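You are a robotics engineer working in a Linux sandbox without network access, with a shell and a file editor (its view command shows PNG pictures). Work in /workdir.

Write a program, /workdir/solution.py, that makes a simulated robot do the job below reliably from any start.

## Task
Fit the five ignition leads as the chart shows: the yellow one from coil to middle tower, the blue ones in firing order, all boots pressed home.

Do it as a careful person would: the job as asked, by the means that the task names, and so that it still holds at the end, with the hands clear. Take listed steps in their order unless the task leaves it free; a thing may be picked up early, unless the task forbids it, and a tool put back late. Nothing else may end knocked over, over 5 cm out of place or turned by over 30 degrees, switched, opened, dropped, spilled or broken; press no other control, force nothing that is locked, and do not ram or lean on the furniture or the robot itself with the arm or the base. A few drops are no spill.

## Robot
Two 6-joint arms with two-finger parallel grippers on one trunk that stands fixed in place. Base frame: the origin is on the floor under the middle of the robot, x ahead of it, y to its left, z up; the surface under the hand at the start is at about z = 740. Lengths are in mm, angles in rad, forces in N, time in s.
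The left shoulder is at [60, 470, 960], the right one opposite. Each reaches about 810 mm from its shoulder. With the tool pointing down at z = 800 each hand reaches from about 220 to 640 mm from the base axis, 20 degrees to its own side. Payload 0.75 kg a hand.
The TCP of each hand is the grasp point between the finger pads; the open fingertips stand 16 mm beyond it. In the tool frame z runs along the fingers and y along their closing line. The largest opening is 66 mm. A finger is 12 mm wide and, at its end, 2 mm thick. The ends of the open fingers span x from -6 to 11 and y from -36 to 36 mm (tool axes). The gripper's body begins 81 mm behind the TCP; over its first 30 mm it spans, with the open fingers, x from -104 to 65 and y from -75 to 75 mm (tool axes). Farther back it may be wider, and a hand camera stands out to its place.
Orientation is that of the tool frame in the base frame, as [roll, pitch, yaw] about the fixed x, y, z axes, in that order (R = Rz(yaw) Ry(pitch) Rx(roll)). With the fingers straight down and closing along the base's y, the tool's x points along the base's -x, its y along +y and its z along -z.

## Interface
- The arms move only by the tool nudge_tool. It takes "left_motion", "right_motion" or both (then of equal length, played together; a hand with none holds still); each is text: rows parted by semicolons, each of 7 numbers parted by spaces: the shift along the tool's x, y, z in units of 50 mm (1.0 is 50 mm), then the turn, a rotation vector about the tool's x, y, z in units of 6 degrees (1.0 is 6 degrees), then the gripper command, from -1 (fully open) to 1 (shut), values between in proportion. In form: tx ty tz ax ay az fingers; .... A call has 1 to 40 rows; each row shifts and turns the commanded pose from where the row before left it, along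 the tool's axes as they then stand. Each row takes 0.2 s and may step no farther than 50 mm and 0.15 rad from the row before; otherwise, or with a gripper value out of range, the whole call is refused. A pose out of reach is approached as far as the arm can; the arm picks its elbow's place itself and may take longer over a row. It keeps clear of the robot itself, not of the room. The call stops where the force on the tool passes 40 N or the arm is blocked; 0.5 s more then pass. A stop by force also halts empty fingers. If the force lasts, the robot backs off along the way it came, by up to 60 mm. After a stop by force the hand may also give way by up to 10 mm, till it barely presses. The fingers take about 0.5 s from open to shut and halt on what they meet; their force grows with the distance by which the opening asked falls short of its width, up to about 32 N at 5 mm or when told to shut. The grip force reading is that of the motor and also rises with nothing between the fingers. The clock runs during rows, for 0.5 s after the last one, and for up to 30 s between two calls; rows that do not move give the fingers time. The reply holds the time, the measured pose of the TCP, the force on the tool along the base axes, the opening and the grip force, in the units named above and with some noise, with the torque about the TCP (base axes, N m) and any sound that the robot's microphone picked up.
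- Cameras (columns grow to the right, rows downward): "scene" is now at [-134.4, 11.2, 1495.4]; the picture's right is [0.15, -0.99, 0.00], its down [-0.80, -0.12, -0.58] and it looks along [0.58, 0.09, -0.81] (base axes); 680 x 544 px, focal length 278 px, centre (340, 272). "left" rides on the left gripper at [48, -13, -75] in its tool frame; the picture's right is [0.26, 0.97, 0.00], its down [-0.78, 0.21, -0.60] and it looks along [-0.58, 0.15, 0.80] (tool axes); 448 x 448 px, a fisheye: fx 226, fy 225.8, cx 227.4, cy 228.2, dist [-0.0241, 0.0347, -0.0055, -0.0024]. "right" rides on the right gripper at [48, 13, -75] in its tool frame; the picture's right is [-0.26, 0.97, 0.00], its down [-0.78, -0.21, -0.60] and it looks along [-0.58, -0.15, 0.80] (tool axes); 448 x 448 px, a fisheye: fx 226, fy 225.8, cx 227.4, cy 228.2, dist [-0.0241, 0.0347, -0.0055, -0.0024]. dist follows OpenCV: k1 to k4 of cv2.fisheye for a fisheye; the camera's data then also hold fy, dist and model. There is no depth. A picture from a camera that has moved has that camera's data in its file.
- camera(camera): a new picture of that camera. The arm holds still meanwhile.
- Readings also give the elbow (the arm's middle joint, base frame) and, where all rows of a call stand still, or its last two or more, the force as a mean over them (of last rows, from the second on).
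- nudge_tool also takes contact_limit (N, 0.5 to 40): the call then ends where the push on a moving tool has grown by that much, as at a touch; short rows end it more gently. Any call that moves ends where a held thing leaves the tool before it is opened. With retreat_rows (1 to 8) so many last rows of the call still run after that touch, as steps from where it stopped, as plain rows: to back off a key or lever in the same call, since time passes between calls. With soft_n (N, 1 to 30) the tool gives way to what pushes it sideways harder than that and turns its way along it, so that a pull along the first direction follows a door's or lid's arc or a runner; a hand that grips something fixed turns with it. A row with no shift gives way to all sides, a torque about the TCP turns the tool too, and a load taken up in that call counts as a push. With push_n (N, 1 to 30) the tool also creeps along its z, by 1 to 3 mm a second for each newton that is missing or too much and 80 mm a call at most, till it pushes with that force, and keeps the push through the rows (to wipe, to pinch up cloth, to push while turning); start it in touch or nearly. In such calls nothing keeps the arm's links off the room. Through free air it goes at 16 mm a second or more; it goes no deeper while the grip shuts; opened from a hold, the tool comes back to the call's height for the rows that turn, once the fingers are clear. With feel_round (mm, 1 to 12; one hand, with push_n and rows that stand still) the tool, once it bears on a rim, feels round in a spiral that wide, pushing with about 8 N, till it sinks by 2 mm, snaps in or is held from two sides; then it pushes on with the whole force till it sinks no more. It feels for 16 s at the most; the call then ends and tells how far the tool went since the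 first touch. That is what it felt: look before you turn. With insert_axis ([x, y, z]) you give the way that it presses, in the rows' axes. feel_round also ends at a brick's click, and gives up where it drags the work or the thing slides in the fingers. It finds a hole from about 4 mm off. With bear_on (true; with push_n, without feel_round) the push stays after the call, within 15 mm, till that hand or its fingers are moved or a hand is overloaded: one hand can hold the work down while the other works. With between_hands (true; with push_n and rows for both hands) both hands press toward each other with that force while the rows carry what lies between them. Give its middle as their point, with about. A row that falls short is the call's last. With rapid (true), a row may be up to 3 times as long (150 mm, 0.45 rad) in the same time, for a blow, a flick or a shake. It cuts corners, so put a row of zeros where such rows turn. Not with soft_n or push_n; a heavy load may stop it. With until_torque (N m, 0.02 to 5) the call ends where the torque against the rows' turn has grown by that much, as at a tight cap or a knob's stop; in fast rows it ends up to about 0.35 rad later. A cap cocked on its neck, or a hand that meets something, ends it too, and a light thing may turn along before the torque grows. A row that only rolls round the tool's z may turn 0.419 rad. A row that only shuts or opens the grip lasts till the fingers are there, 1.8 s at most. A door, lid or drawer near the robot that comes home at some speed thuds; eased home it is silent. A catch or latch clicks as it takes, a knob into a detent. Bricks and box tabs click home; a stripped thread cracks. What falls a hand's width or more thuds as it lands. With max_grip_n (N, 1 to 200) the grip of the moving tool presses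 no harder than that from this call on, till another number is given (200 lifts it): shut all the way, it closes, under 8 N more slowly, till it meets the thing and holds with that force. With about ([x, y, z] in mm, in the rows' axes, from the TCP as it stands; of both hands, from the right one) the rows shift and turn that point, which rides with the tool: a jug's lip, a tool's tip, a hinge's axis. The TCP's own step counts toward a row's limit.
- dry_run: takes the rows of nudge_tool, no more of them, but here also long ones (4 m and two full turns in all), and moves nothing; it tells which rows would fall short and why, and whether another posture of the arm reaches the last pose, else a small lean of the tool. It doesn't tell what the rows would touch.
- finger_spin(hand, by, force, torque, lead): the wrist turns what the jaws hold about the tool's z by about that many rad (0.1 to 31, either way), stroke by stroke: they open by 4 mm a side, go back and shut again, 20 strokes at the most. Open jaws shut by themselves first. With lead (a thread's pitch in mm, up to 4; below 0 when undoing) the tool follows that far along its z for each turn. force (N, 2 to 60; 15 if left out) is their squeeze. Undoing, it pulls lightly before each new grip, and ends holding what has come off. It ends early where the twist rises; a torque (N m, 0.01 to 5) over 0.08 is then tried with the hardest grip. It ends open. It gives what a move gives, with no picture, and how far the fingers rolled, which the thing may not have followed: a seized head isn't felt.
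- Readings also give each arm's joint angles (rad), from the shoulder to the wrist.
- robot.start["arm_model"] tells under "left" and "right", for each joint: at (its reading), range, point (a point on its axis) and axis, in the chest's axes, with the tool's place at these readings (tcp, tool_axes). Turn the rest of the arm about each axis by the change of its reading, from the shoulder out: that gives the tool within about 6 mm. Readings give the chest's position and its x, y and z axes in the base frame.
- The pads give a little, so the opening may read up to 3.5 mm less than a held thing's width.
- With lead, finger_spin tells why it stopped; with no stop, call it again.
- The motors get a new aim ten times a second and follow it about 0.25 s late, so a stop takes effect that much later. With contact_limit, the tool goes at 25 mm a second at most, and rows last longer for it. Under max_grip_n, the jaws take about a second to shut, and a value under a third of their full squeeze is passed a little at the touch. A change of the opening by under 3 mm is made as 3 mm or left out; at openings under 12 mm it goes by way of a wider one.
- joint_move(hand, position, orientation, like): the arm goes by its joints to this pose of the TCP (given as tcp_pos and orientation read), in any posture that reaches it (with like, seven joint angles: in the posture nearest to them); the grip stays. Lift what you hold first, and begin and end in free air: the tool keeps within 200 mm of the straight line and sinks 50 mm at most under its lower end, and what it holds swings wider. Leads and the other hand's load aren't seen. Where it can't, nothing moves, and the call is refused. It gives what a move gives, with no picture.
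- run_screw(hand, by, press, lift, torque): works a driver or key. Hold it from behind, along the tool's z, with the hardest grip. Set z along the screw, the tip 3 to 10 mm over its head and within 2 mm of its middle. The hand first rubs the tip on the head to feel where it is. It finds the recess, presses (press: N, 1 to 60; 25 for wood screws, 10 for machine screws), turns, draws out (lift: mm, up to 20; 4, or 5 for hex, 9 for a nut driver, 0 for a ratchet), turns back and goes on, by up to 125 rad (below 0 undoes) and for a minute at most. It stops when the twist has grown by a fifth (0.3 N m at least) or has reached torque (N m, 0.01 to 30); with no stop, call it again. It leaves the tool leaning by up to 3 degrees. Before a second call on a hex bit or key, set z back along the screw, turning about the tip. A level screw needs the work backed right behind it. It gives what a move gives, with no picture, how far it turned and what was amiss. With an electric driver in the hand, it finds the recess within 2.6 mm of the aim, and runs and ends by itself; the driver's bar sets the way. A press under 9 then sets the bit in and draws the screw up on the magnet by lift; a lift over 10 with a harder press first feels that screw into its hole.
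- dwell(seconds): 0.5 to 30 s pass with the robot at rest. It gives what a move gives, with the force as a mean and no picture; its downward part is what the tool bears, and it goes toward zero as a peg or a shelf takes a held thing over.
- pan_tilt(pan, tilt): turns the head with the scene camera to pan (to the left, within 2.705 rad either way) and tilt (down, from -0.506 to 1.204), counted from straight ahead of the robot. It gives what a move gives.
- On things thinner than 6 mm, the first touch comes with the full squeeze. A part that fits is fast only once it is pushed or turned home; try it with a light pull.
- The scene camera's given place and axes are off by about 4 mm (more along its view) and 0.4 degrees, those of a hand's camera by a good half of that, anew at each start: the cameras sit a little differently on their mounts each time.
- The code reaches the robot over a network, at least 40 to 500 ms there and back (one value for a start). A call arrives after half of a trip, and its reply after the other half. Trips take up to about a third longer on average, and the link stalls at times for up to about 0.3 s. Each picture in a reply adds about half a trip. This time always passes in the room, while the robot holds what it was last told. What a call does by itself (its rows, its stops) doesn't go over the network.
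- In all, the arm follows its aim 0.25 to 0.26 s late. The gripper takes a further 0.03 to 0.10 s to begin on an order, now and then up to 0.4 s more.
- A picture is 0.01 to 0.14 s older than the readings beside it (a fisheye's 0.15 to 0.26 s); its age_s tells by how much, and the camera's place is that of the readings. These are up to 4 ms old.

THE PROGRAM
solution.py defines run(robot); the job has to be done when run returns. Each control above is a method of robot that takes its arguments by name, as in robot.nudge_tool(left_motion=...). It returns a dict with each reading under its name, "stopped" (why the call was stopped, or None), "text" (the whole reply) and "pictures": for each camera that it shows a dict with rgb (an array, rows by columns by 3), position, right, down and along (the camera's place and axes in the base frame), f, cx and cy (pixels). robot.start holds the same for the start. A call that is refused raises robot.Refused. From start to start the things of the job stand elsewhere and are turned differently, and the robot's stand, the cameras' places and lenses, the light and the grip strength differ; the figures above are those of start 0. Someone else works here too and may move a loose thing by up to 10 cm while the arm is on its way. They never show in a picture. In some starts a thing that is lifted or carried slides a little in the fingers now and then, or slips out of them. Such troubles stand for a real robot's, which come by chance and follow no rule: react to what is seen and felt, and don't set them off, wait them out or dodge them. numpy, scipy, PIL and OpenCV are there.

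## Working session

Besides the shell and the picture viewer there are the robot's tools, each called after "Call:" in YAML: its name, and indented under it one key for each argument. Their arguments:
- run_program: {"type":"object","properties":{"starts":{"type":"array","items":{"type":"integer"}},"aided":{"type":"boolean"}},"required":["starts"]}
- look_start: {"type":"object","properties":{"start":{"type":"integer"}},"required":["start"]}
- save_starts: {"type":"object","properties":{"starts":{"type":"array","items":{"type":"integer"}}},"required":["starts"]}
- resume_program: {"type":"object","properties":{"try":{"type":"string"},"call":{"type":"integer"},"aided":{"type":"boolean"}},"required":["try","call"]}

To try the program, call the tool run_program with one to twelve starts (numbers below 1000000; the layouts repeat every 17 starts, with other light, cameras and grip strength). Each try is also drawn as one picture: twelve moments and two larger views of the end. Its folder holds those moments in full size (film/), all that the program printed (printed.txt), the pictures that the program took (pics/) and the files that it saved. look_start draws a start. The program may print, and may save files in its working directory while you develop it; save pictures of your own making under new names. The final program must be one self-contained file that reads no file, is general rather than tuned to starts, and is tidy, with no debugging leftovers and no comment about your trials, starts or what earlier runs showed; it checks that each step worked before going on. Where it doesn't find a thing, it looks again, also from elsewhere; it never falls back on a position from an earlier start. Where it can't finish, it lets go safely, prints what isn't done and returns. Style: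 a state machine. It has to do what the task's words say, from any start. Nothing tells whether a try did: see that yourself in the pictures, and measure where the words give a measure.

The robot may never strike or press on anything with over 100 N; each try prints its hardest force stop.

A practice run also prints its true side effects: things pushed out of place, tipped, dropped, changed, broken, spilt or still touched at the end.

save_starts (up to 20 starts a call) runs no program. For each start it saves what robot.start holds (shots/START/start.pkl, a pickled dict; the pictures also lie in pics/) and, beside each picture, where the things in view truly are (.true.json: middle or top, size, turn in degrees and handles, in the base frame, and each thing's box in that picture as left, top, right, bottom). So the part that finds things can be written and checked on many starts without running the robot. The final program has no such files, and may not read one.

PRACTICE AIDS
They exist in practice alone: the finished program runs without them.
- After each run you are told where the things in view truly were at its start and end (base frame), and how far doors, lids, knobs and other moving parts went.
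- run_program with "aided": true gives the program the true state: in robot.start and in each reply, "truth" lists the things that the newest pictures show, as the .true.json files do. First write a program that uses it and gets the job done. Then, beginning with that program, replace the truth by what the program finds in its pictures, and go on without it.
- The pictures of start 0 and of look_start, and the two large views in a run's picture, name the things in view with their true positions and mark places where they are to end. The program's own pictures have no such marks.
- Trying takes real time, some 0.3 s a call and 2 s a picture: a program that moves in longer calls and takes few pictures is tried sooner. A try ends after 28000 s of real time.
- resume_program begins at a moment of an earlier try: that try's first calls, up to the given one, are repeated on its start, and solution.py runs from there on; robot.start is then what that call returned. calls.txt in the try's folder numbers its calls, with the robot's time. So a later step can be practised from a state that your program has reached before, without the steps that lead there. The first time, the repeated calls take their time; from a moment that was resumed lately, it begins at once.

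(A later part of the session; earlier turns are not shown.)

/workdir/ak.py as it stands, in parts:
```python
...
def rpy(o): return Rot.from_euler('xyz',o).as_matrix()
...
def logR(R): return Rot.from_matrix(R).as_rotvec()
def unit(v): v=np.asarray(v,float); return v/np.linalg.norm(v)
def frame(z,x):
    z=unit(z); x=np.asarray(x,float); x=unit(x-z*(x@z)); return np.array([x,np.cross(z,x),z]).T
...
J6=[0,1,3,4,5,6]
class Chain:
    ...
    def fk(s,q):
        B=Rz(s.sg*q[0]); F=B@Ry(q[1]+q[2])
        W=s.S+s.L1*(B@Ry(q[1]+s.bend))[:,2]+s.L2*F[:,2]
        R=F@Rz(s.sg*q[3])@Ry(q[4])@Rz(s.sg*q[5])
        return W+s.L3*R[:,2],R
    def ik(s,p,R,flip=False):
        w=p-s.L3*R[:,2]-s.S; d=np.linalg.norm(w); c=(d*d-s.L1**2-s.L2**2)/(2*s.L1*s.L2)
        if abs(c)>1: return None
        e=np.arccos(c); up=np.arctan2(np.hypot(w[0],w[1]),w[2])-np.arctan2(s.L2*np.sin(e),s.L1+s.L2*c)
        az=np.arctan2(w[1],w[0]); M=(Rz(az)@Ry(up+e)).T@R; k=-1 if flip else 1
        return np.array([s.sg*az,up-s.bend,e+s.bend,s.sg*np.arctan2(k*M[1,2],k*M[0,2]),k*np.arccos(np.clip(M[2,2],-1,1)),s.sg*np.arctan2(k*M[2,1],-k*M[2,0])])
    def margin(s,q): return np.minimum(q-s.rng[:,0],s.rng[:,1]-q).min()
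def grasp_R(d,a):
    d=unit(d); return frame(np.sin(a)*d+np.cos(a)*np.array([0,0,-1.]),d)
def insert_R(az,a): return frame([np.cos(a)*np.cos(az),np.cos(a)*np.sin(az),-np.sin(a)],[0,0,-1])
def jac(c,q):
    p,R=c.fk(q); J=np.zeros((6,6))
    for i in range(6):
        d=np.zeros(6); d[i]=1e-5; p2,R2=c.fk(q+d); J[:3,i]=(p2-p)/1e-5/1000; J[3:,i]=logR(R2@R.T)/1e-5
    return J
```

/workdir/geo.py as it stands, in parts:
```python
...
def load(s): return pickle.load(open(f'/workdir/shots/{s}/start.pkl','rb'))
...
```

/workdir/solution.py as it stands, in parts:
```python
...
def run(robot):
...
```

Call:
resume_program:
  try: "007_start0"
  call: 41
  aided: true

```text
start 0: the program ran to its end; ended at 74 s after 35 calls; force stops 0; side effects: ig lead5 b is still touched; picture: runs/008_start0/film.png
truly, at the start (base frame, mm): blue plug lead middle [287.0, -14.0, 744.0]; plug boot middle [293.0, 267.0, 749.0], turned 179.0 degrees; tower boot middle [282.0, -288.0, 748.0], turned 179.0 degrees; blue plug lead middle [318.0, 146.0, 744.0]; plug boot middle [335.0, 387.0, 749.0], turned 176.0 degrees; tower boot middle [301.0, -87.0, 748.0], turned 176.0 degrees; blue plug lead middle [407.0, -122.0, 744.0]; plug boot middle [356.0, 113.0, 749.0], turned -174.0 degrees; tower boot middle [468.0, -348.0, 748.0], turned -166.0 degrees; blue plug lead middle [377.0, 132.0, 748.0]; plug boot middle [380.0, 327.0, 749.0], turned -178.0 degrees; tower boot middle [345.0, -53.0, 749.0], turned -7.0 degrees; yellow coil lead middle [357.0, -244.0, 745.0]; tower boot middle [365.0, -100.0, 748.0], turned 178.0 degrees; tower boot middle [343.0, -387.0, 748.0], turned 173.0 degrees
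truly, at the end (base frame, mm): blue plug lead middle [287.0, -14.0, 744.0]; plug boot middle [293.0, 267.0, 749.0], turned 179.0 degrees; tower boot middle [282.0, -288.0, 748.0], turned 179.0 degrees; blue plug lead middle [318.0, 146.0, 744.0]; plug boot middle [335.0, 387.0, 749.0], turned 176.0 degrees; tower boot middle [301.0, -87.0, 748.0], turned 176.0 degrees; blue plug lead middle [407.0, -122.0, 744.0]; plug boot middle [356.0, 113.0, 749.0], turned -174.0 degrees; tower boot middle [468.0, -348.0, 748.0], turned -166.0 degrees; blue plug lead middle [377.0, 132.0, 748.0]; plug boot middle [380.0, 327.0, 749.0], turned -178.0 degrees; tower boot middle [345.0, -53.0, 748.0], turned -7.0 degrees; yellow coil lead middle [560.0, -169.0, 891.0]; tower boot middle [591.0, -82.0, 799.0], turned 167.0 degrees; tower boot middle [530.0, -242.0, 858.0], turned 14.0 degrees; wiring chart middle [793.0, -97.0, 873.0], turned -96.0 degrees
46. ]
go r t 58.4 p [ 523.4 -237.6  889.7] err [3.6 5.5 0.2] [ 0.3 -0.6  0.4] F [11.5, 10.6, 2.7] w 14.3 32.3 q [  43   27  112 -101   47  134]
   boot [ 527. -241.  872.] tilt 2 dir [  0.    4.2 -99.9] tip [ 527.  -239.9  846. ]
go r t 59.8 p [ 522.9 -238.1  889.7] err [3.8 6.  0.2] [ 0.3 -0.7  0.6] F [13.0, 11.5, 2.2] w 14.3 32.0 q [  43   27  112 -101   47  134]
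   boot [ 527. -241.  872.] tilt 2 dir [  4.2   4.2 -99.8] tip [ 528.1 -239.9  846. ]
go r t 61.1 p [ 522.9 -238.5  889.6] err [4.5 6.6 0.1] [ 0.2 -0.8  0.6] F [14.2, 14.1, 0.1] w 14.3 31.5 q [  43   27  112 -102   47  134]
   boot [ 527. -242.  872.] tilt 2 dir [  4.2   4.2 -99.8] tip [ 528.1 -240.9  846. ]
go r t 62.7 p [ 523.4 -239.5  889.3] err [5.  5.6 4.8] [ 0.6 -1.   0.4] F [9.5, 8.5, 5.1] w 14.3 32.0 q [  42   27  112 -102   47  135]
   boot [ 527. -243.  872.] tilt 2 dir [  4.2   4.2 -99.8] tip [ 528.1 -241.9  846. ]
go r t 64.2 p [ 523.  -240.3  889.3] err [4.6 4.8 9.8] [ 1.  -1.4  0.4] F [7.0, 5.0, 10.5] w 14.3 31.8 q [  42   27  112 -103   47  136]
   boot [ 527. -244.  872.] tilt 3 dir [  4.2   4.2 -99.8] tip [ 528.1 -242.9  846. ]
go r t 65.8 p [ 523.8 -239.6  887.7] err [ 5.4  5.5 13.2] [ 1.  -1.9  0.4] F [5.2, 4.1, 12.3] w 14.3 32.4 q [  42   27  113 -104   47  137]
   boot [ 528. -243.  870.] tilt 3 dir [  4.2   4.2 -99.8] tip [ 529.1 -241.9  844. ]
go r t 67.3 p [ 524.6 -239.4  886.6] err [ 6.2  5.7 17.1] [ 1.2 -2.2  0.5] F [2.0, 0.2, 16.0] w 14.3 31.8 q [  42   28  113 -105   47  138]
   boot [ 529. -243.  868.] tilt 3 dir [  8.3   4.1 -99.6] tip [ 531.2 -241.9  842.1]
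go r t 68.8 p [ 524.6 -238.9  879.5] err [ 6.2  6.2 15. ] [ 1.  -2.1  0.8] F [5.0, 0.5, 13.3] w 14.3 31.9 q [  42   29  113 -105   47  139]
   boot [ 529. -243.  862.] tilt 3 dir [  4.2   4.2 -99.8] tip [ 530.1 -241.9  836. ]
go r t 70.5 p [ 524.8 -239.   877.9] err [ 6.4  6.1 18.4] [ 0.8 -2.4  0.9] F [2.5, 1.0, 17.3] w 14.3 31.8 q [  42   29  113 -106   48  140]
   boot [ 529. -243.  860.] tilt 3 dir [  4.2   4.2 -99.8] tip [ 530.1 -241.9  834. ]
go r t 72.1 p [ 525.1 -238.6  876.9] err [ 6.7  6.5 22.4] [ 0.3 -2.6  1. ] F [-1.1, 0.0, 21.4] w 14.3 31.8 q [  42   29  113 -107   48  140]
   boot [ 529. -242.  859.] tilt 3 dir [  4.2   4.2 -99.8] tip [ 530.1 -240.9  833. ]
go r t 73.7 p [ 525.7 -238.1  875.7] err [ 7.3  7.  26.2] [ 0.4 -3.   1.2] F [-4.1, -2.1, 23.3] w 14.7 32.1 q [  42   30  113 -107   48  141]
     ['heard: snap']
   boot [ 530. -242.  858.] tilt 1 dir [  4.    4.  -99.8] tip [ 531. -241.  832.]
```

```bash
cd /workdir
python3 - <<'E'
import pickle
from ak import *
from geo import load
np.set_printoptions(precision=2,suppress=True,linewidth=200)
st=load(0); c=Chain(st['arm_model']['right'],np.array(st['chest position']))
log=pickle.load(open(f'runs/008_start0/log.pkl','rb'))
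for tag,r in log[-17:]:
    if tag!='go' or r['t']<3: continue
    q=np.array(r['right_joint angles'])[J6]; qc=c.ik(*r['cmd']['right']); qm=c.ik(np.array(r['right_tcp_pos']),rpy(r['right_orientation']))
    tau=jac(c,q).T@np.r_[r['right_contact_force'],r['right_wrist_torque']]
    print(r['t'],np.degrees(qm-qc),tau,r['right_wrist_torque'])
# high hold candidates for the right arm
for p in ([330,0,1290],[330,-80,1290],[330,-80,1150]):
  for name,d,up in (('tip -y, tool down',[0,-1,0],[0,0,-1]),('tip -y, tool fwd',[0,-1,0],[1,0,0]),('tip up az0',[0,0,1],[1,0,0]),('tip up az 90',[0,0,1],[0,1,0]),('tip +x tool +y',[1,0,0],[0,1,0]),('tip+x tool down',[1,0,0],[0,0,-1]),('tip+y down',[0,1,0],[0,0,-1]),('tip+y+z',[0.5,1,1],[0.5,1,-1.2])):
    a=np.radians(35); d=unit(d); up=unit(up); R=frame(np.sin(a)*d+np.cos(a)*up,d); q=c.ik(np.array(p,float),R)
    print(p,name,None if q is None else np.degrees(q).round())
E
```

```text
62.7 [ 0.05  0.3  -1.17 -0.71  0.    0.44] [ 1.87 -3.56 -5.67 -1.79 -0.47  0.17] [0.25, 0.05, 0.12]
64.2 [-0.   -0.5  -0.81 -0.78 -0.02  0.59] [ 0.92 -5.87 -5.93 -1.87  0.58  0.08] [0.21, 0.13, 0.22]
65.8 [ 0.06 -0.72 -0.91 -0.99  0.29  0.56] [ 0.86 -6.7  -5.93 -1.82  1.01  0.12] [0.22, 0.06, 0.16]
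67.3 [-0.02 -1.19 -0.87 -1.13  0.22  0.44] [-0.22 -8.18 -5.49 -1.55  1.95  0.14] [0.24, 0.1, 0.15]
68.8 [-0.01 -0.92 -0.86 -1.42  0.2   0.57] [-0.79 -7.22 -5.55 -1.53  1.85  0.21] [0.27, -0.1, 0.13]
70.5 [-0.02 -1.36 -0.73 -1.48  0.29  0.22] [-0.   -8.68 -5.84 -1.7   2.07 -0.01] [0.08, 0.29, 0.11]
72.1 [ 0.07 -1.79 -0.81 -1.08  0.5  -0.83] [  0.4  -10.21  -5.76  -1.78   2.56  -0.2 ] [-0.08, 0.48, 0.15]
73.7 [ 0.07 -2.2  -0.74 -1.3   0.61 -0.92] [  0.08 -10.76  -5.06  -1.51   3.02  -0.26] [-0.15, 0.56, 0.11]
[330, 0, 1290] tip -y, tool down None
[330, 0, 1290] tip -y, tool fwd None
[330, 0, 1290] tip up az0 [  77.   26.   70. -126.   83.  -78.]
[330, 0, 1290] tip up az 90 [ 49.  11.  92. 142.  62.  47.]
[330, 0, 1290] tip +x tool +y [ 63.  -3.  88. -57.  10. -33.]
[330, 0, 1290] tip+x tool down None
[330, 0, 1290] tip+y down None
[330, 0, 1290] tip+y+z [ 58.  -1.  77.  11.  27. 169.]
[330, -80, 1290] tip -y, tool down None
[330, -80, 1290] tip -y, tool fwd None
[330, -80, 1290] tip up az0 [  75.   10.   93. -128.   86.  -70.]
[330, -80, 1290] tip up az 90 [ 40.   1. 105. 138.  70.  52.]
[330, -80, 1290] tip +x tool +y [ 56. -16. 101.  -6.   5. -84.]
[330, -80, 1290] tip+x tool down None
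[330, -80, 1290] tip+y down None
[330, -80, 1290] tip+y+z [ 50. -13.  90.  29.  29. 151.]
[330, -80, 1150] tip -y, tool down None
[330, -80, 1150] tip -y, tool fwd [ 78.  34.  61. -88. 113.   5.]
[330, -80, 1150] tip up az0 [  75.   22.  106. -127.  100.  -51.]
[330, -80, 1150] tip up az 90 [ 40.  14. 118. 141.  90.  35.]
[330, -80, 1150] tip +x tool +y [  56.  -12.  124. -179.   23.   89.]
[330, -80, 1150] tip+x tool down [  68.   14.   61.  -32.   90. -116.]
[330, -80, 1150] tip+y down [ 46.   6.  72.  24.  77. 135.]
[330, -80, 1150] tip+y+z [ 50. -13. 117.  95.  13.  82.]
```

```bash
cd /workdir; cat ak.py > ex_head.py; cat >> ex_head.py <<'E'
import pickle,time
np.set_printoptions(precision=1,suppress=True,linewidth=200)
H=('left','right'); rad=np.radians
class X:
    def __init__(s,robot,quiet=False):
        s.robot=robot; s.log=[]; s.last=robot.start; s.quiet=quiet
        st=robot.start
        if 'arm_model' not in st: st=pickle.load(open('/workdir/shots/0/start.pkl','rb')); s.last=robot.dwell(seconds=.5)
        s.C={h:Chain(st['arm_model'][h],np.array(st['chest position'])) for h in H}
        s.aim={h:s.q(h) for h in H}; s.g={'left':-1,'right':-1}
        s.log.append(('start',robot.start)); s.truth=robot.start.get('truth')
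    def meas(s,h): return np.array(s.last[h+'_tcp_pos']),rpy(s.last[h+'_orientation'])
    def q(s,h): return np.array(s.last[h+'_joint angles'])[J6]
    def cmd(s,h): return s.C[h].fk(s.aim[h])
    def send(s,paths,still=0,**kw):
        n=max([len(v) for v in paths.values()]+[0])+still
        for i in range(0,n,40):
            m={}
            for h,path in paths.items():
                full=list(path)+[path[-1] if len(path) else s.aim[h]]*(n-len(path)); p0,R0=s.cmd(h); rows=[]
                for q in full[i:i+40]:
                    p,R=s.C[h].fk(q); rows.append(list(R0.T@(p-p0)/50)+list(np.degrees(logR(R0.T@R))/6)+[s.g[h]]); p0,R0=p,R; s.aim[h]=q
                m[h+'_motion']='; '.join(' '.join('%.5f'%v for v in r) for r in rows)
            r=s.last=s.robot.nudge_tool(**m,**kw); r['aim']=dict(s.aim); s.log.append(('go',r))
            extra=[l for l in r['text'].split('\n') if not l.startswith(('left_','right_','chest','head','t:','stops so')) and 'joints allow' not in l]
            if extra: print('    ',extra)
            if r['stopped']:
                for h in paths: s.aim[h]=s.q(h)
                break
            if 'out of reach' in r['text']: s.save(); raise RuntimeError('short')
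        if not s.quiet:
          for h in paths: print(h[0],'t',r['t'],'p',s.meas(h)[0],'e',np.degrees(s.q(h)-s.aim[h]),'F',r[h+'_contact_force'],'w',r[h+'_gripper_width'],'q',np.degrees(s.q(h)).round().astype(int))
        return r
    def path(s,h,p,R,step=30,q0=None,ease=False):
        c=s.C[h]; q0=s.aim[h] if q0 is None else q0; p0,R0=c.fk(q0); p=np.array(p,float); q1=c.ik(p,R)
        n=int(max(np.abs(q1-q0).max()/.1,np.linalg.norm(p-p0)/step,np.linalg.norm(logR(R.T@R0))/.09)*(1.5 if ease else 1))+1
        T=np.arange(1,n+1)/n
        if ease: T=T*T*(3-2*T)
        out=[c.ik(p0+(p-p0)*t,c.fk(q0+(q1-q0)*t)[1]) for t in T]
        assert all(q is not None and c.margin(q)>.02 and q[4]>.15 for q in out),(p,np.degrees(q1))
        return out
    def go(s,h,p=None,R=None,g=None,step=30,ease=False,**kw):
        p0,R0=s.cmd(h)
        if g is not None: s.g[h]=g
        return s.send({h:s.path(h,p0 if p is None else p,R0 if R is None else R,step,ease=ease)},**kw)
    def pic(s,c):
        r=dict(s.robot.camera(camera=c)); r['reading']=s.last; s.log.append(('pic',r)); s.truth=r.get('truth'); return r
    def things(s):
        t=s.truth; return t['things'] if isinstance(t,dict) else t
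    def show(s,k=None):
        print('   truth',[(t['name'][0],[int(v) for v in t['centre']],t.get('tilt')) for t in s.things() if 'boot' in t['name']][slice(k)])
    def save(s): pickle.dump(s.log,open('log.pkl','wb'))
def tipR(d,toward,a):
    d=unit(d); u=np.array(toward,float); u=unit(u-d*(u@d)); return frame(np.sin(a)*d+np.cos(a)*u,d)
E
cat ex_head.py > solution.py; cat >> solution.py <<'E'
def run(robot):
    x=X(robot); go=x.go; pic=x.pic
    D=frame([0,0,-1],[-1,0,0]); a=rad(34)
    go('left',[300,300,1000],D)
    h='right'
    d=unit([-.02,-1,0]); c=np.array([282,-288,748.5]); G=grasp_R(d,a)
    tcp=c-d*4-G[:,2]*11
    go(h,tcp+[0,0,80],G,g=-.1)
    go(h,tcp+[0,0,15],G,still=1); pic(h)
    for k in range(6): go(h,x.cmd(h)[0]+[0,0,-5],still=1)
    go(h,g=1,still=3); pic(h)
    go(h,x.cmd(h)[0]+[0,0,150],ease=True)
    go('left',[270,30,890],insert_R(rad(-15),rad(42)),g=-.2); pic('left')
    go(h,[300,-250,1320],tipR([0,-.3,1],[1,.3,0],a),ease=True); pic('scene'); x.show(2)
    go(h,[300,-30,1340],tipR([0,-.3,1],[1,.3,0],a),ease=True,step=20)
    for k in range(8):
        r=pic('scene'); x.show(1); robot.dwell(seconds=.5)
    pic('left')
    for k in range(3):
        robot.dwell(seconds=3.1); r=pic('scene'); x.show(1); robot.dwell(seconds=.5);r=pic('scene'); x.show(1)
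    pic('left')
    x.save()
E
```

```text
(no output)
```

Call:
run_program:
  starts: [0]
  aided: true

```text
start 0: the program ran to its end; ended at 64 s after 48 calls; force stops 1, the hardest at 50 N; side effects: ig lead1 b is still touched; picture: runs/009_start0/film.png
truly, at the start (base frame, mm): blue plug lead middle [287.0, -14.0, 744.0]; plug boot middle [293.0, 267.0, 749.0], turned 179.0 degrees; tower boot middle [282.0, -288.0, 748.0], turned 179.0 degrees; blue plug lead middle [318.0, 146.0, 744.0]; plug boot middle [335.0, 387.0, 749.0], turned 176.0 degrees; tower boot middle [301.0, -87.0, 748.0], turned 176.0 degrees; blue plug lead middle [407.0, -122.0, 744.0]; plug boot middle [356.0, 113.0, 749.0], turned -174.0 degrees; tower boot middle [468.0, -348.0, 748.0], turned -166.0 degrees; blue plug lead middle [377.0, 132.0, 748.0]; plug boot middle [380.0, 327.0, 749.0], turned -178.0 degrees; tower boot middle [345.0, -53.0, 749.0], turned -7.0 degrees; yellow coil lead middle [357.0, -244.0, 745.0]; tower boot middle [365.0, -100.0, 748.0], turned 178.0 degrees; tower boot middle [343.0, -387.0, 748.0], turned 173.0 degrees
truly, at the end (base frame, mm): blue plug lead middle [316.0, -4.0, 1078.0]; plug boot middle [316.0, -1.0, 797.0], turned -143.0 degrees; tower boot middle [312.0, -32.0, 1349.0], turned -7.0 degrees; blue plug lead middle [318.0, 146.0, 744.0]; tower boot middle [301.0, -87.0, 748.0], turned 176.0 degrees; blue plug lead middle [407.0, -122.0, 744.0]; plug boot middle [356.0, 113.0, 749.0], turned -174.0 degrees; tower boot middle [468.0, -348.0, 748.0], turned -166.0 degrees; blue plug lead middle [377.0, 132.0, 748.0]; plug boot middle [380.0, 327.0, 749.0], turned -178.0 degrees; tower boot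 middle [345.0, -53.0, 749.0], turned -7.0 degrees; yellow coil lead middle [357.0, -244.0, 745.0]; tower boot middle [365.0, -100.0, 748.0], turned 178.0 degrees; tower boot middle [343.0, -387.0, 748.0], turned 173.0 degrees
l t 2.2 p [300.2 297.  998. ] e [ 0.3  1.  -0.6  0.3  0.4  0.2] F [11.3, -8.9, 2.9] w 66.1 q [ 36 -10 113   0  78  36]
r t 6.7 p [ 285.4 -274.2  843.4] e [-0.1 -0.7 -0.7  0.2  0.4  0.2] F [3.0, 2.0, 4.6] w 36.0 q [ 53  21 113 -19  75 -25]
r t 8.2 p [ 285.6 -273.8  776.9] e [-0.1 -0.6 -0.7  0.2  0.3 -0.3] F [0.4, 1.0, 5.8] w 36.0 q [ 53  31 113 -21  65 -22]
r t 9.6 p [ 284.9 -274.7  772.1] e [-0.1 -0.5 -0.6  0.1  0.6 -0.4] F [-2.0, -1.8, 4.7] w 36.0 q [ 53  32 113 -21  65 -21]
r t 10.7 p [ 284.7 -274.9  767. ] e [-0.1 -0.6 -0.5  0.2  0.5 -0.4] F [-1.5, -2.8, 5.5] w 36.0 q [ 53  32 113 -21  64 -21]
r t 11.8 p [ 284.5 -275.2  761.8] e [-0.1 -0.6 -0.4  0.2  0.4 -0.3] F [-1.9, -3.8, 4.8] w 36.0 q [ 53  33 113 -21  63 -21]
r t 12.8 p [ 284.1 -275.8  757.7] e [-0.1 -0.7 -0.3  0.2  0.5 -0.5] F [-2.3, -4.5, 6.1] w 36.0 q [ 53  34 113 -21  63 -21]
r t 13.9 p [ 284.2 -275.8  757.6] e [-0.  -1.5 -0.1  0.1  1.1 -0.8] F [-4.9, -7.3, 17.8] w 36.0 q [ 54  34 113 -21  63 -21]
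r t 15.0 p [ 284.5 -275.8  757.5] e [-0.  -2.3  0.   0.2  1.7 -1. ] F [-8.8, -9.1, 30.0] w 36.4 q [ 54  34 113 -21  63 -21]
     ['stopped in row 1 (right hand): the force on the tool passed its limit at 50 N (the readings are from after the stop); the commanded pose is now the measured one']
r t 16.0 p [ 281.8 -275.5  757.2] e [0. 0. 0. 0. 0. 0.] F [7.3, 5.4, 2.9] w 27.6 q [ 54  34 113 -21  63 -21]
r t 18.5 p [ 276.1 -277.7  898.8] e [ 0.3  1.3  0.7  0.4 -0.   0.1] F [-0.1, -0.6, -8.3] w 14.7 q [ 54  15 110 -18  86 -29]
l t 22.1 p [271.9  30.9 886.9] e [-0.3  0.6 -0.6  1.1  0.4 -1.2] F [-2.4, 11.9, 3.8] w 39.9 q [ 80  24 105 -63  49 108]
r t 30.2 p [ 302.9 -246.2 1314. ] e [ 0.2  0.6  0.   1.2 -0.1 -0.6] F [0.5, 4.2, -3.3] w 14.3 q [  69  -24  126 -131   77  -46]
   truth [('p', [303, -175, 773], 8), ('t', [310, -248, 1323], 162)]
r t 34.6 p [ 304.   -32.4 1339.1] e [-0.3 -0.2 -0.   0.9 -0.2 -0.3] F [-3.4, -15.7, -6.1] w 14.3 q [  79   15   77 -127   80  -59]
   truth [('p', [309, 30, 798], 5)]
   truth [('p', [308, 26, 798], 4)]
   truth [('p', [318, -14, 797], 3)]
   truth [('p', [321, -26, 797], 4)]
   truth [('p', [320, -17, 797], 3)]
   truth [('p', [315, 3, 797], 2)]
   truth [('p', [312, 15, 797], 3)]
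   truth [('p', [315, 2, 797], 2)]
   truth [('p', [316, -1, 797], 2)]
   truth [('p', [316, -1, 797], 2)]
   truth [('p', [316, -1, 797], 2)]
   truth [('p', [316, -1, 797], 2)]
   truth [('p', [316, -1, 797], 2)]
   truth [('p', [316, -1, 797], 2)]
```

```bash
cd /workdir; ls; cat ex_head.py
```

```text
ak.py
ba0.py
ex_head.py
geo.py
kin.py
lr.sh
mont.py
mp.py
pics
runs
shots
solution.py
start0
tmp
view
import numpy as np
from scipy.spatial.transform import Rotation as Rot
def rv(v): return Rot.from_rotvec(v).as_matrix()
def rpy(o): return Rot.from_euler('xyz',o).as_matrix()
def torpy(R): return Rot.from_matrix(R).as_euler('xyz')
def logR(R): return Rot.from_matrix(R).as_rotvec()
def unit(v): v=np.asarray(v,float); return v/np.linalg.norm(v)
def frame(z,x):
    z=unit(z); x=np.asarray(x,float); x=unit(x-z*(x@z)); return np.array([x,np.cross(z,x),z]).T
def Rz(a): c,s=np.cos(a),np.sin(a); return np.array([[c,-s,0],[s,c,0],[0,0,1.]])
def Ry(a): c,s=np.cos(a),np.sin(a); return np.array([[c,0,s],[0,1.,0],[-s,0,c]])
J6=[0,1,3,4,5,6]
class Chain:
    def __init__(s,m,chest):
        pt=np.array(m['point']); s.S=pt[1]+chest; s.sg=np.sign(m['axis'][0][2])
        u=pt[3]-pt[1]; s.L1=np.linalg.norm(u); s.L2=np.linalg.norm(pt[5]-pt[3]); s.L3=np.linalg.norm(np.array(m['tcp'])-pt[5])
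        s.bend=np.arccos(u[2]/s.L1)*np.sign(u[:2]@(pt[5]-pt[1])[:2])-m['at'][1]; s.rng=np.array(m['range'])[J6]
    def fk(s,q):
        B=Rz(s.sg*q[0]); F=B@Ry(q[1]+q[2])
        W=s.S+s.L1*(B@Ry(q[1]+s.bend))[:,2]+s.L2*F[:,2]
        R=F@Rz(s.sg*q[3])@Ry(q[4])@Rz(s.sg*q[5])
        return W+s.L3*R[:,2],R
    def ik(s,p,R,flip=False):
        w=p-s.L3*R[:,2]-s.S; d=np.linalg.norm(w); c=(d*d-s.L1**2-s.L2**2)/(2*s.L1*s.L2)
        if abs(c)>1: return None
        e=np.arccos(c); up=np.arctan2(np.hypot(w[0],w[1]),w[2])-np.arctan2(s.L2*np.sin(e),s.L1+s.L2*c)
        az=np.arctan2(w[1],w[0]); M=(Rz(az)@Ry(up+e)).T@R; k=-1 if flip else 1
        return np.array([s.sg*az,up-s.bend,e+s.bend,s.sg*np.arctan2(k*M[1,2],k*M[0,2]),k*np.arccos(np.clip(M[2,2],-1,1)),s.sg*np.arctan2(k*M[2,1],-k*M[2,0])])
    def margin(s,q): return np.minimum(q-s.rng[:,0],s.rng[:,1]-q).min()
def grasp_R(d,a):
    d=unit(d); return frame(np.sin(a)*d+np.cos(a)*np.array([0,0,-1.]),d)
def insert_R(az,a): return frame([np.cos(a)*np.cos(az),np.cos(a)*np.sin(az),-np.sin(a)],[0,0,-1])
def jac(c,q):
    p,R=c.fk(q); J=np.zeros((6,6))
    for i in range(6):
        d=np.zeros(6); d[i]=1e-5; p2,R2=c.fk(q+d); J[:3,i]=(p2-p)/1e-5/1000; J[3:,i]=logR(R2@R.T)/1e-5
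    return J
import pickle,time
np.set_printoptions(precision=1,suppress=True,linewidth=200)
H=('left','right'); rad=np.radians
class X:
    def __init__(s,robot,quiet=False):
        s.robot=robot; s.log=[]; s.last=robot.start; s.quiet=quiet
        st=robot.start
        if 'arm_model' not in st: st=pickle.load(open('/workdir/shots/0/start.pkl','rb')); s.last=robot.dwell(seconds=.5)
        s.C={h:Chain(st['arm_model'][h],np.array(st['chest position'])) for h in H}
        s.aim={h:s.q(h) for h in H}; s.g={'left':-1,'right':-1}
        s.log.append(('start',robot.start)); s.truth=robot.start.get('truth')
    def meas(s,h): return np.array(s.last[h+'_tcp_pos']),rpy(s.last[h+'_orientation'])
    def q(s,h): return np.array(s.last[h+'_joint angles'])[J6]
    def cmd(s,h): return s.C[h].fk(s.aim[h])
    def send(s,paths,still=0,**kw):
        n=max([len(v) for v in paths.values()]+[0])+still
        for i in range(0,n,40):
            m={}
            for h,path in paths.items():
                full=list(path)+[path[-1] if len(path) else s.aim[h]]*(n-len(path)); p0,R0=s.cmd(h); rows=[]
                for q in full[i:i+40]:
                    p,R=s.C[h].fk(q); rows.append(list(R0.T@(p-p0)/50)+list(np.degrees(logR(R0.T@R))/6)+[s.g[h]]); p0,R0=p,R; s.aim[h]=q
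                m[h+'_motion']='; '.join(' '.join('%.5f'%v for v in r) for r in rows)
            r=s.last=s.robot.nudge_tool(**m,**kw); r['aim']=dict(s.aim); s.log.append(('go',r))
            extra=[l for l in r['text'].split('\n') if not l.startswith(('left_','right_','chest','head','t:','stops so')) and 'joints allow' not in l]
            if extra: print('    ',extra)
            if r['stopped']:
                for h in paths: s.aim[h]=s.q(h)
                break
            if 'out of reach' in r['text']: s.save(); raise RuntimeError('short')
        if not s.quiet:
          for h in paths: print(h[0],'t',r['t'],'p',s.meas(h)[0],'e',np.degrees(s.q(h)-s.aim[h]),'F',r[h+'_contact_force'],'w',r[h+'_gripper_width'],'q',np.degrees(s.q(h)).round().astype(int))
        return r
    def path(s,h,p,R,step=30,q0=None,ease=False):
        c=s.C[h]; q0=s.aim[h] if q0 is None else q0; p0,R0=c.fk(q0); p=np.array(p,float); q1=c.ik(p,R)
        n=int(max(np.abs(q1-q0).max()/.1,np.linalg.norm(p-p0)/step,np.linalg.norm(logR(R.T@R0))/.09)*(1.5 if ease else 1))+1
        T=np.arange(1,n+1)/n
        if ease: T=T*T*(3-2*T)
        out=[c.ik(p0+(p-p0)*t,c.fk(q0+(q1-q0)*t)[1]) for t in T]
        assert all(q is not None and c.margin(q)>.02 and q[4]>.15 for q in out),(p,np.degrees(q1))
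        return out
    def go(s,h,p=None,R=None,g=None,step=30,ease=False,**kw):
        p0,R0=s.cmd(h)
        if g is not None: s.g[h]=g
        return s.send({h:s.path(h,p0 if p is None else p,R0 if R is None else R,step,ease=ease)},**kw)
    def pic(s,c):
        r=dict(s.robot.camera(camera=c)); r['reading']=s.last; s.log.append(('pic',r)); s.truth=r.get('truth'); return r
    def things(s):
        t=s.truth; return t['things'] if isinstance(t,dict) else t
    def show(s,k=None):
        print('   truth',[(t['name'][0],[int(v) for v in t['centre']],t.get('tilt')) for t in s.things() if 'boot' in t['name']][slice(k)])
    def save(s): pickle.dump(s.log,open('log.pkl','wb'))
def tipR(d,toward,a):
    d=unit(d); u=np.array(toward,float); u=unit(u-d*(u@d)); return frame(np.sin(a)*d+np.cos(a)*u,d)
```

```bash
cd /workdir; cat geo.py mp.py; ls runs; ls runs/009_start0/pics; cat runs/009_start0/printed.txt | head -80
```

```text
import numpy as np, cv2, pickle
from scipy.spatial.transform import Rotation as Rot
def load(s): return pickle.load(open(f'/workdir/shots/{s}/start.pkl','rb'))
def camR(p): 
    R=np.array([p['right'],p['down'],p['along']],float).T
    u,_,v=np.linalg.svd(R); return u@v
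def rays_cam(p,uv):
    uv=np.atleast_2d(np.asarray(uv,float))
    x=(uv[:,0]-p['cx'])/p['f']; y=(uv[:,1]-p['cy'])/p.get('fy',p['f'])
    if p.get('model')=='fisheye':
        rd=np.hypot(x,y)+1e-12; th=rd.copy(); k=p['dist']
        for _ in range(8):
            t2=th*th
            f=th*(1+t2*(k[0]+t2*(k[1]+t2*(k[2]+t2*k[3]))))-rd
            df=1+t2*(3*k[0]+t2*(5*k[1]+t2*(7*k[2]+t2*9*k[3])))
            th-=f/df
        return np.stack([np.sin(th)*x/rd,np.sin(th)*y/rd,np.cos(th)],1)
    d=np.stack([x,y,np.ones_like(x)],1); return d/np.linalg.norm(d,axis=1,keepdims=True)
def proj_cam(p,P):
    P=np.atleast_2d(P)
    if p.get('model')=='fisheye':
        r=np.hypot(P[...,0],P[...,1])+1e-12; th=np.arctan2(r,P[...,2]); t2=th*th; k=p['dist']
        s=th*(1+t2*(k[0]+t2*(k[1]+t2*(k[2]+t2*k[3]))))/r
    else: s=1/P[...,2]
    return np.stack([p['cx']+p['f']*s*P[...,0],p['cy']+p.get('fy',p['f'])*s*P[...,1]],-1)
def proj(p,P): return proj_cam(p,(np.asarray(P,float)-p['position'])@camR(p))
def onz(p,uv,z):
    d=rays_cam(p,uv)@camR(p).T; o=np.asarray(p['position'],float)
    return o+d*((z-o[2])/d[:,2])[:,None]
def ortho(p,z,x0,x1,y0,y1,s):
    X,Y=np.meshgrid(np.arange(x1,x0,-s),np.arange(y1,y0,-s),indexing='ij')
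    uv=proj(p,np.stack([X,Y,np.full_like(X,z)],-1).astype(float)).astype(np.float32)
    return cv2.remap(p['rgb'],uv[...,0],uv[...,1],cv2.INTER_CUBIC)
import sys,cv2,numpy as np,glob,os
# mp.py dir scale cols names...
d=sys.argv[1]; sc=float(sys.argv[2]); cols=int(sys.argv[3]); ims=[]
for n in sys.argv[4:]:
    crop=None
    if ':' in n: n,c=n.split(':'); crop=[int(v) for v in c.split(',')]
    f=sorted(glob.glob(f'{d}/{n}*.png'))[0]; im=cv2.imread(f)
    if crop: im=im[crop[1]:crop[3],crop[0]:crop[2]]
    im=cv2.resize(im,None,fx=sc,fy=sc,interpolation=cv2.INTER_CUBIC if sc>=1 else cv2.INTER_AREA); cv2.putText(im,os.path.basename(f)[:-4],(3,16),0,.55,(0,255,255),1); ims.append(im)
H=max(i.shape[0] for i in ims); W=max(i.shape[1] for i in ims)
ims=[cv2.copyMakeBorder(i,0,H-i.shape[0],0,W-i.shape[1],0) for i in ims]
while len(ims)%cols: ims.append(ims[0]*0)
cv2.imwrite('/workdir/view/a.png',np.vstack([np.hstack(ims[i:i+cols]) for i in range(0,len(ims),cols)]))
002_start0
003_start0
004_start0
005_start0
006_start0
007_start0
008_start0
009_start0
000_left.json
000_left.png
000_right.json
000_right.png
000_scene.json
000_scene.png
005_right.json
005_right.png
014_right.json
014_right.png
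018_left.json
018_left.png
021_scene.json
021_scene.png
023_scene.json
023_scene.png
025_scene.json
025_scene.png
027_scene.json
027_scene.png
029_scene.json
029_scene.png
031_scene.json
031_scene.png
033_scene.json
033_scene.png
035_scene.json
035_scene.png
037_scene.json
037_scene.png
039_left.json
039_left.png
042_scene.json
042_scene.png
044_scene.json
044_scene.png
046_scene.json
046_scene.png
048_scene.json
048_scene.png
050_scene.json
050_scene.png
052_scene.json
052_scene.png
053_left.json
053_left.png
l t 2.2 p [300.2 297.  998. ] e [ 0.3  1.  -0.6  0.3  0.4  0.2] F [11.3, -8.9, 2.9] w 66.1 q [ 36 -10 113   0  78  36]
r t 6.7 p [ 285.4 -274.2  843.4] e [-0.1 -0.7 -0.7  0.2  0.4  0.2] F [3.0, 2.0, 4.6] w 36.0 q [ 53  21 113 -19  75 -25]
r t 8.2 p [ 285.6 -273.8  776.9] e [-0.1 -0.6 -0.7  0.2  0.3 -0.3] F [0.4, 1.0, 5.8] w 36.0 q [ 53  31 113 -21  65 -22]
r t 9.6 p [ 284.9 -274.7  772.1] e [-0.1 -0.5 -0.6  0.1  0.6 -0.4] F [-2.0, -1.8, 4.7] w 36.0 q [ 53  32 113 -21  65 -21]
r t 10.7 p [ 284.7 -274.9  767. ] e [-0.1 -0.6 -0.5  0.2  0.5 -0.4] F [-1.5, -2.8, 5.5] w 36.0 q [ 53  32 113 -21  64 -21]
r t 11.8 p [ 284.5 -275.2  761.8] e [-0.1 -0.6 -0.4  0.2  0.4 -0.3] F [-1.9, -3.8, 4.8] w 36.0 q [ 53  33 113 -21  63 -21]
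r t 12.8 p [ 284.1 -275.8  757.7] e [-0.1 -0.7 -0.3  0.2  0.5 -0.5] F [-2.3, -4.5, 6.1] w 36.0 q [ 53  34 113 -21  63 -21]
r t 13.9 p [ 284.2 -275.8  757.6] e [-0.  -1.5 -0.1  0.1  1.1 -0.8] F [-4.9, -7.3, 17.8] w 36.0 q [ 54  34 113 -21  63 -21]
r t 15.0 p [ 284.5 -275.8  757.5] e [-0.  -2.3  0.   0.2  1.7 -1. ] F [-8.8, -9.1, 30.0] w 36.4 q [ 54  34 113 -21  63 -21]
     ['stopped in row 1 (right hand): the force on the tool passed its limit at 50 N (the readings are from after the stop); the commanded pose is now the measured one']
r t 16.0 p [ 281.8 -275.5  757.2] e [0. 0. 0. 0. 0. 0.] F [7.3, 5.4, 2.9] w 27.6 q [ 54  34 113 -21  63 -21]
r t 18.5 p [ 276.1 -277.7  898.8] e [ 0.3  1.3  0.7  0.4 -0.   0.1] F [-0.1, -0.6, -8.3] w 14.7 q [ 54  15 110 -18  86 -29]
l t 22.1 p [271.9  30.9 886.9] e [-0.3  0.6 -0.6  1.1  0.4 -1.2] F [-2.4, 11.9, 3.8] w 39.9 q [ 80  24 105 -63  49 108]
r t 30.2 p [ 302.9 -246.2 1314. ] e [ 0.2  0.6  0.   1.2 -0.1 -0.6] F [0.5, 4.2, -3.3] w 14.3 q [  69  -24  126 -131   77  -46]
   truth [('p', [303, -175, 773], 8), ('t', [310, -248, 1323], 162)]
r t 34.6 p [ 304.   -32.4 1339.1] e [-0.3 -0.2 -0.   0.9 -0.2 -0.3] F [-3.4, -15.7, -6.1] w 14.3 q [  79   15   77 -127   80  -59]
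   truth [('p', [309, 30, 798], 5)]
   truth [('p', [308, 26, 798], 4)]
   truth [('p', [318, -14, 797], 3)]
   truth [('p', [321, -26, 797], 4)]
   truth [('p', [320, -17, 797], 3)]
   truth [('p', [315, 3, 797], 2)]
   truth [('p', [312, 15, 797], 3)]
   truth [('p', [315, 2, 797], 2)]
   truth [('p', [316, -1, 797], 2)]
   truth [('p', [316, -1, 797], 2)]
   truth [('p', [316, -1, 797], 2)]
   truth [('p', [316, -1, 797], 2)]
   truth [('p', [316, -1, 797], 2)]
   truth [('p', [316, -1, 797], 2)]
```

```bash
cd /workdir; python3 mp.py runs/009_start0/pics 1.6 2 018_left 039_left 053_left 014_right; ls start0/pics
```

```text
000_left.json
000_left.png
000_right.json
000_right.png
000_scene.json
000_scene.png
```

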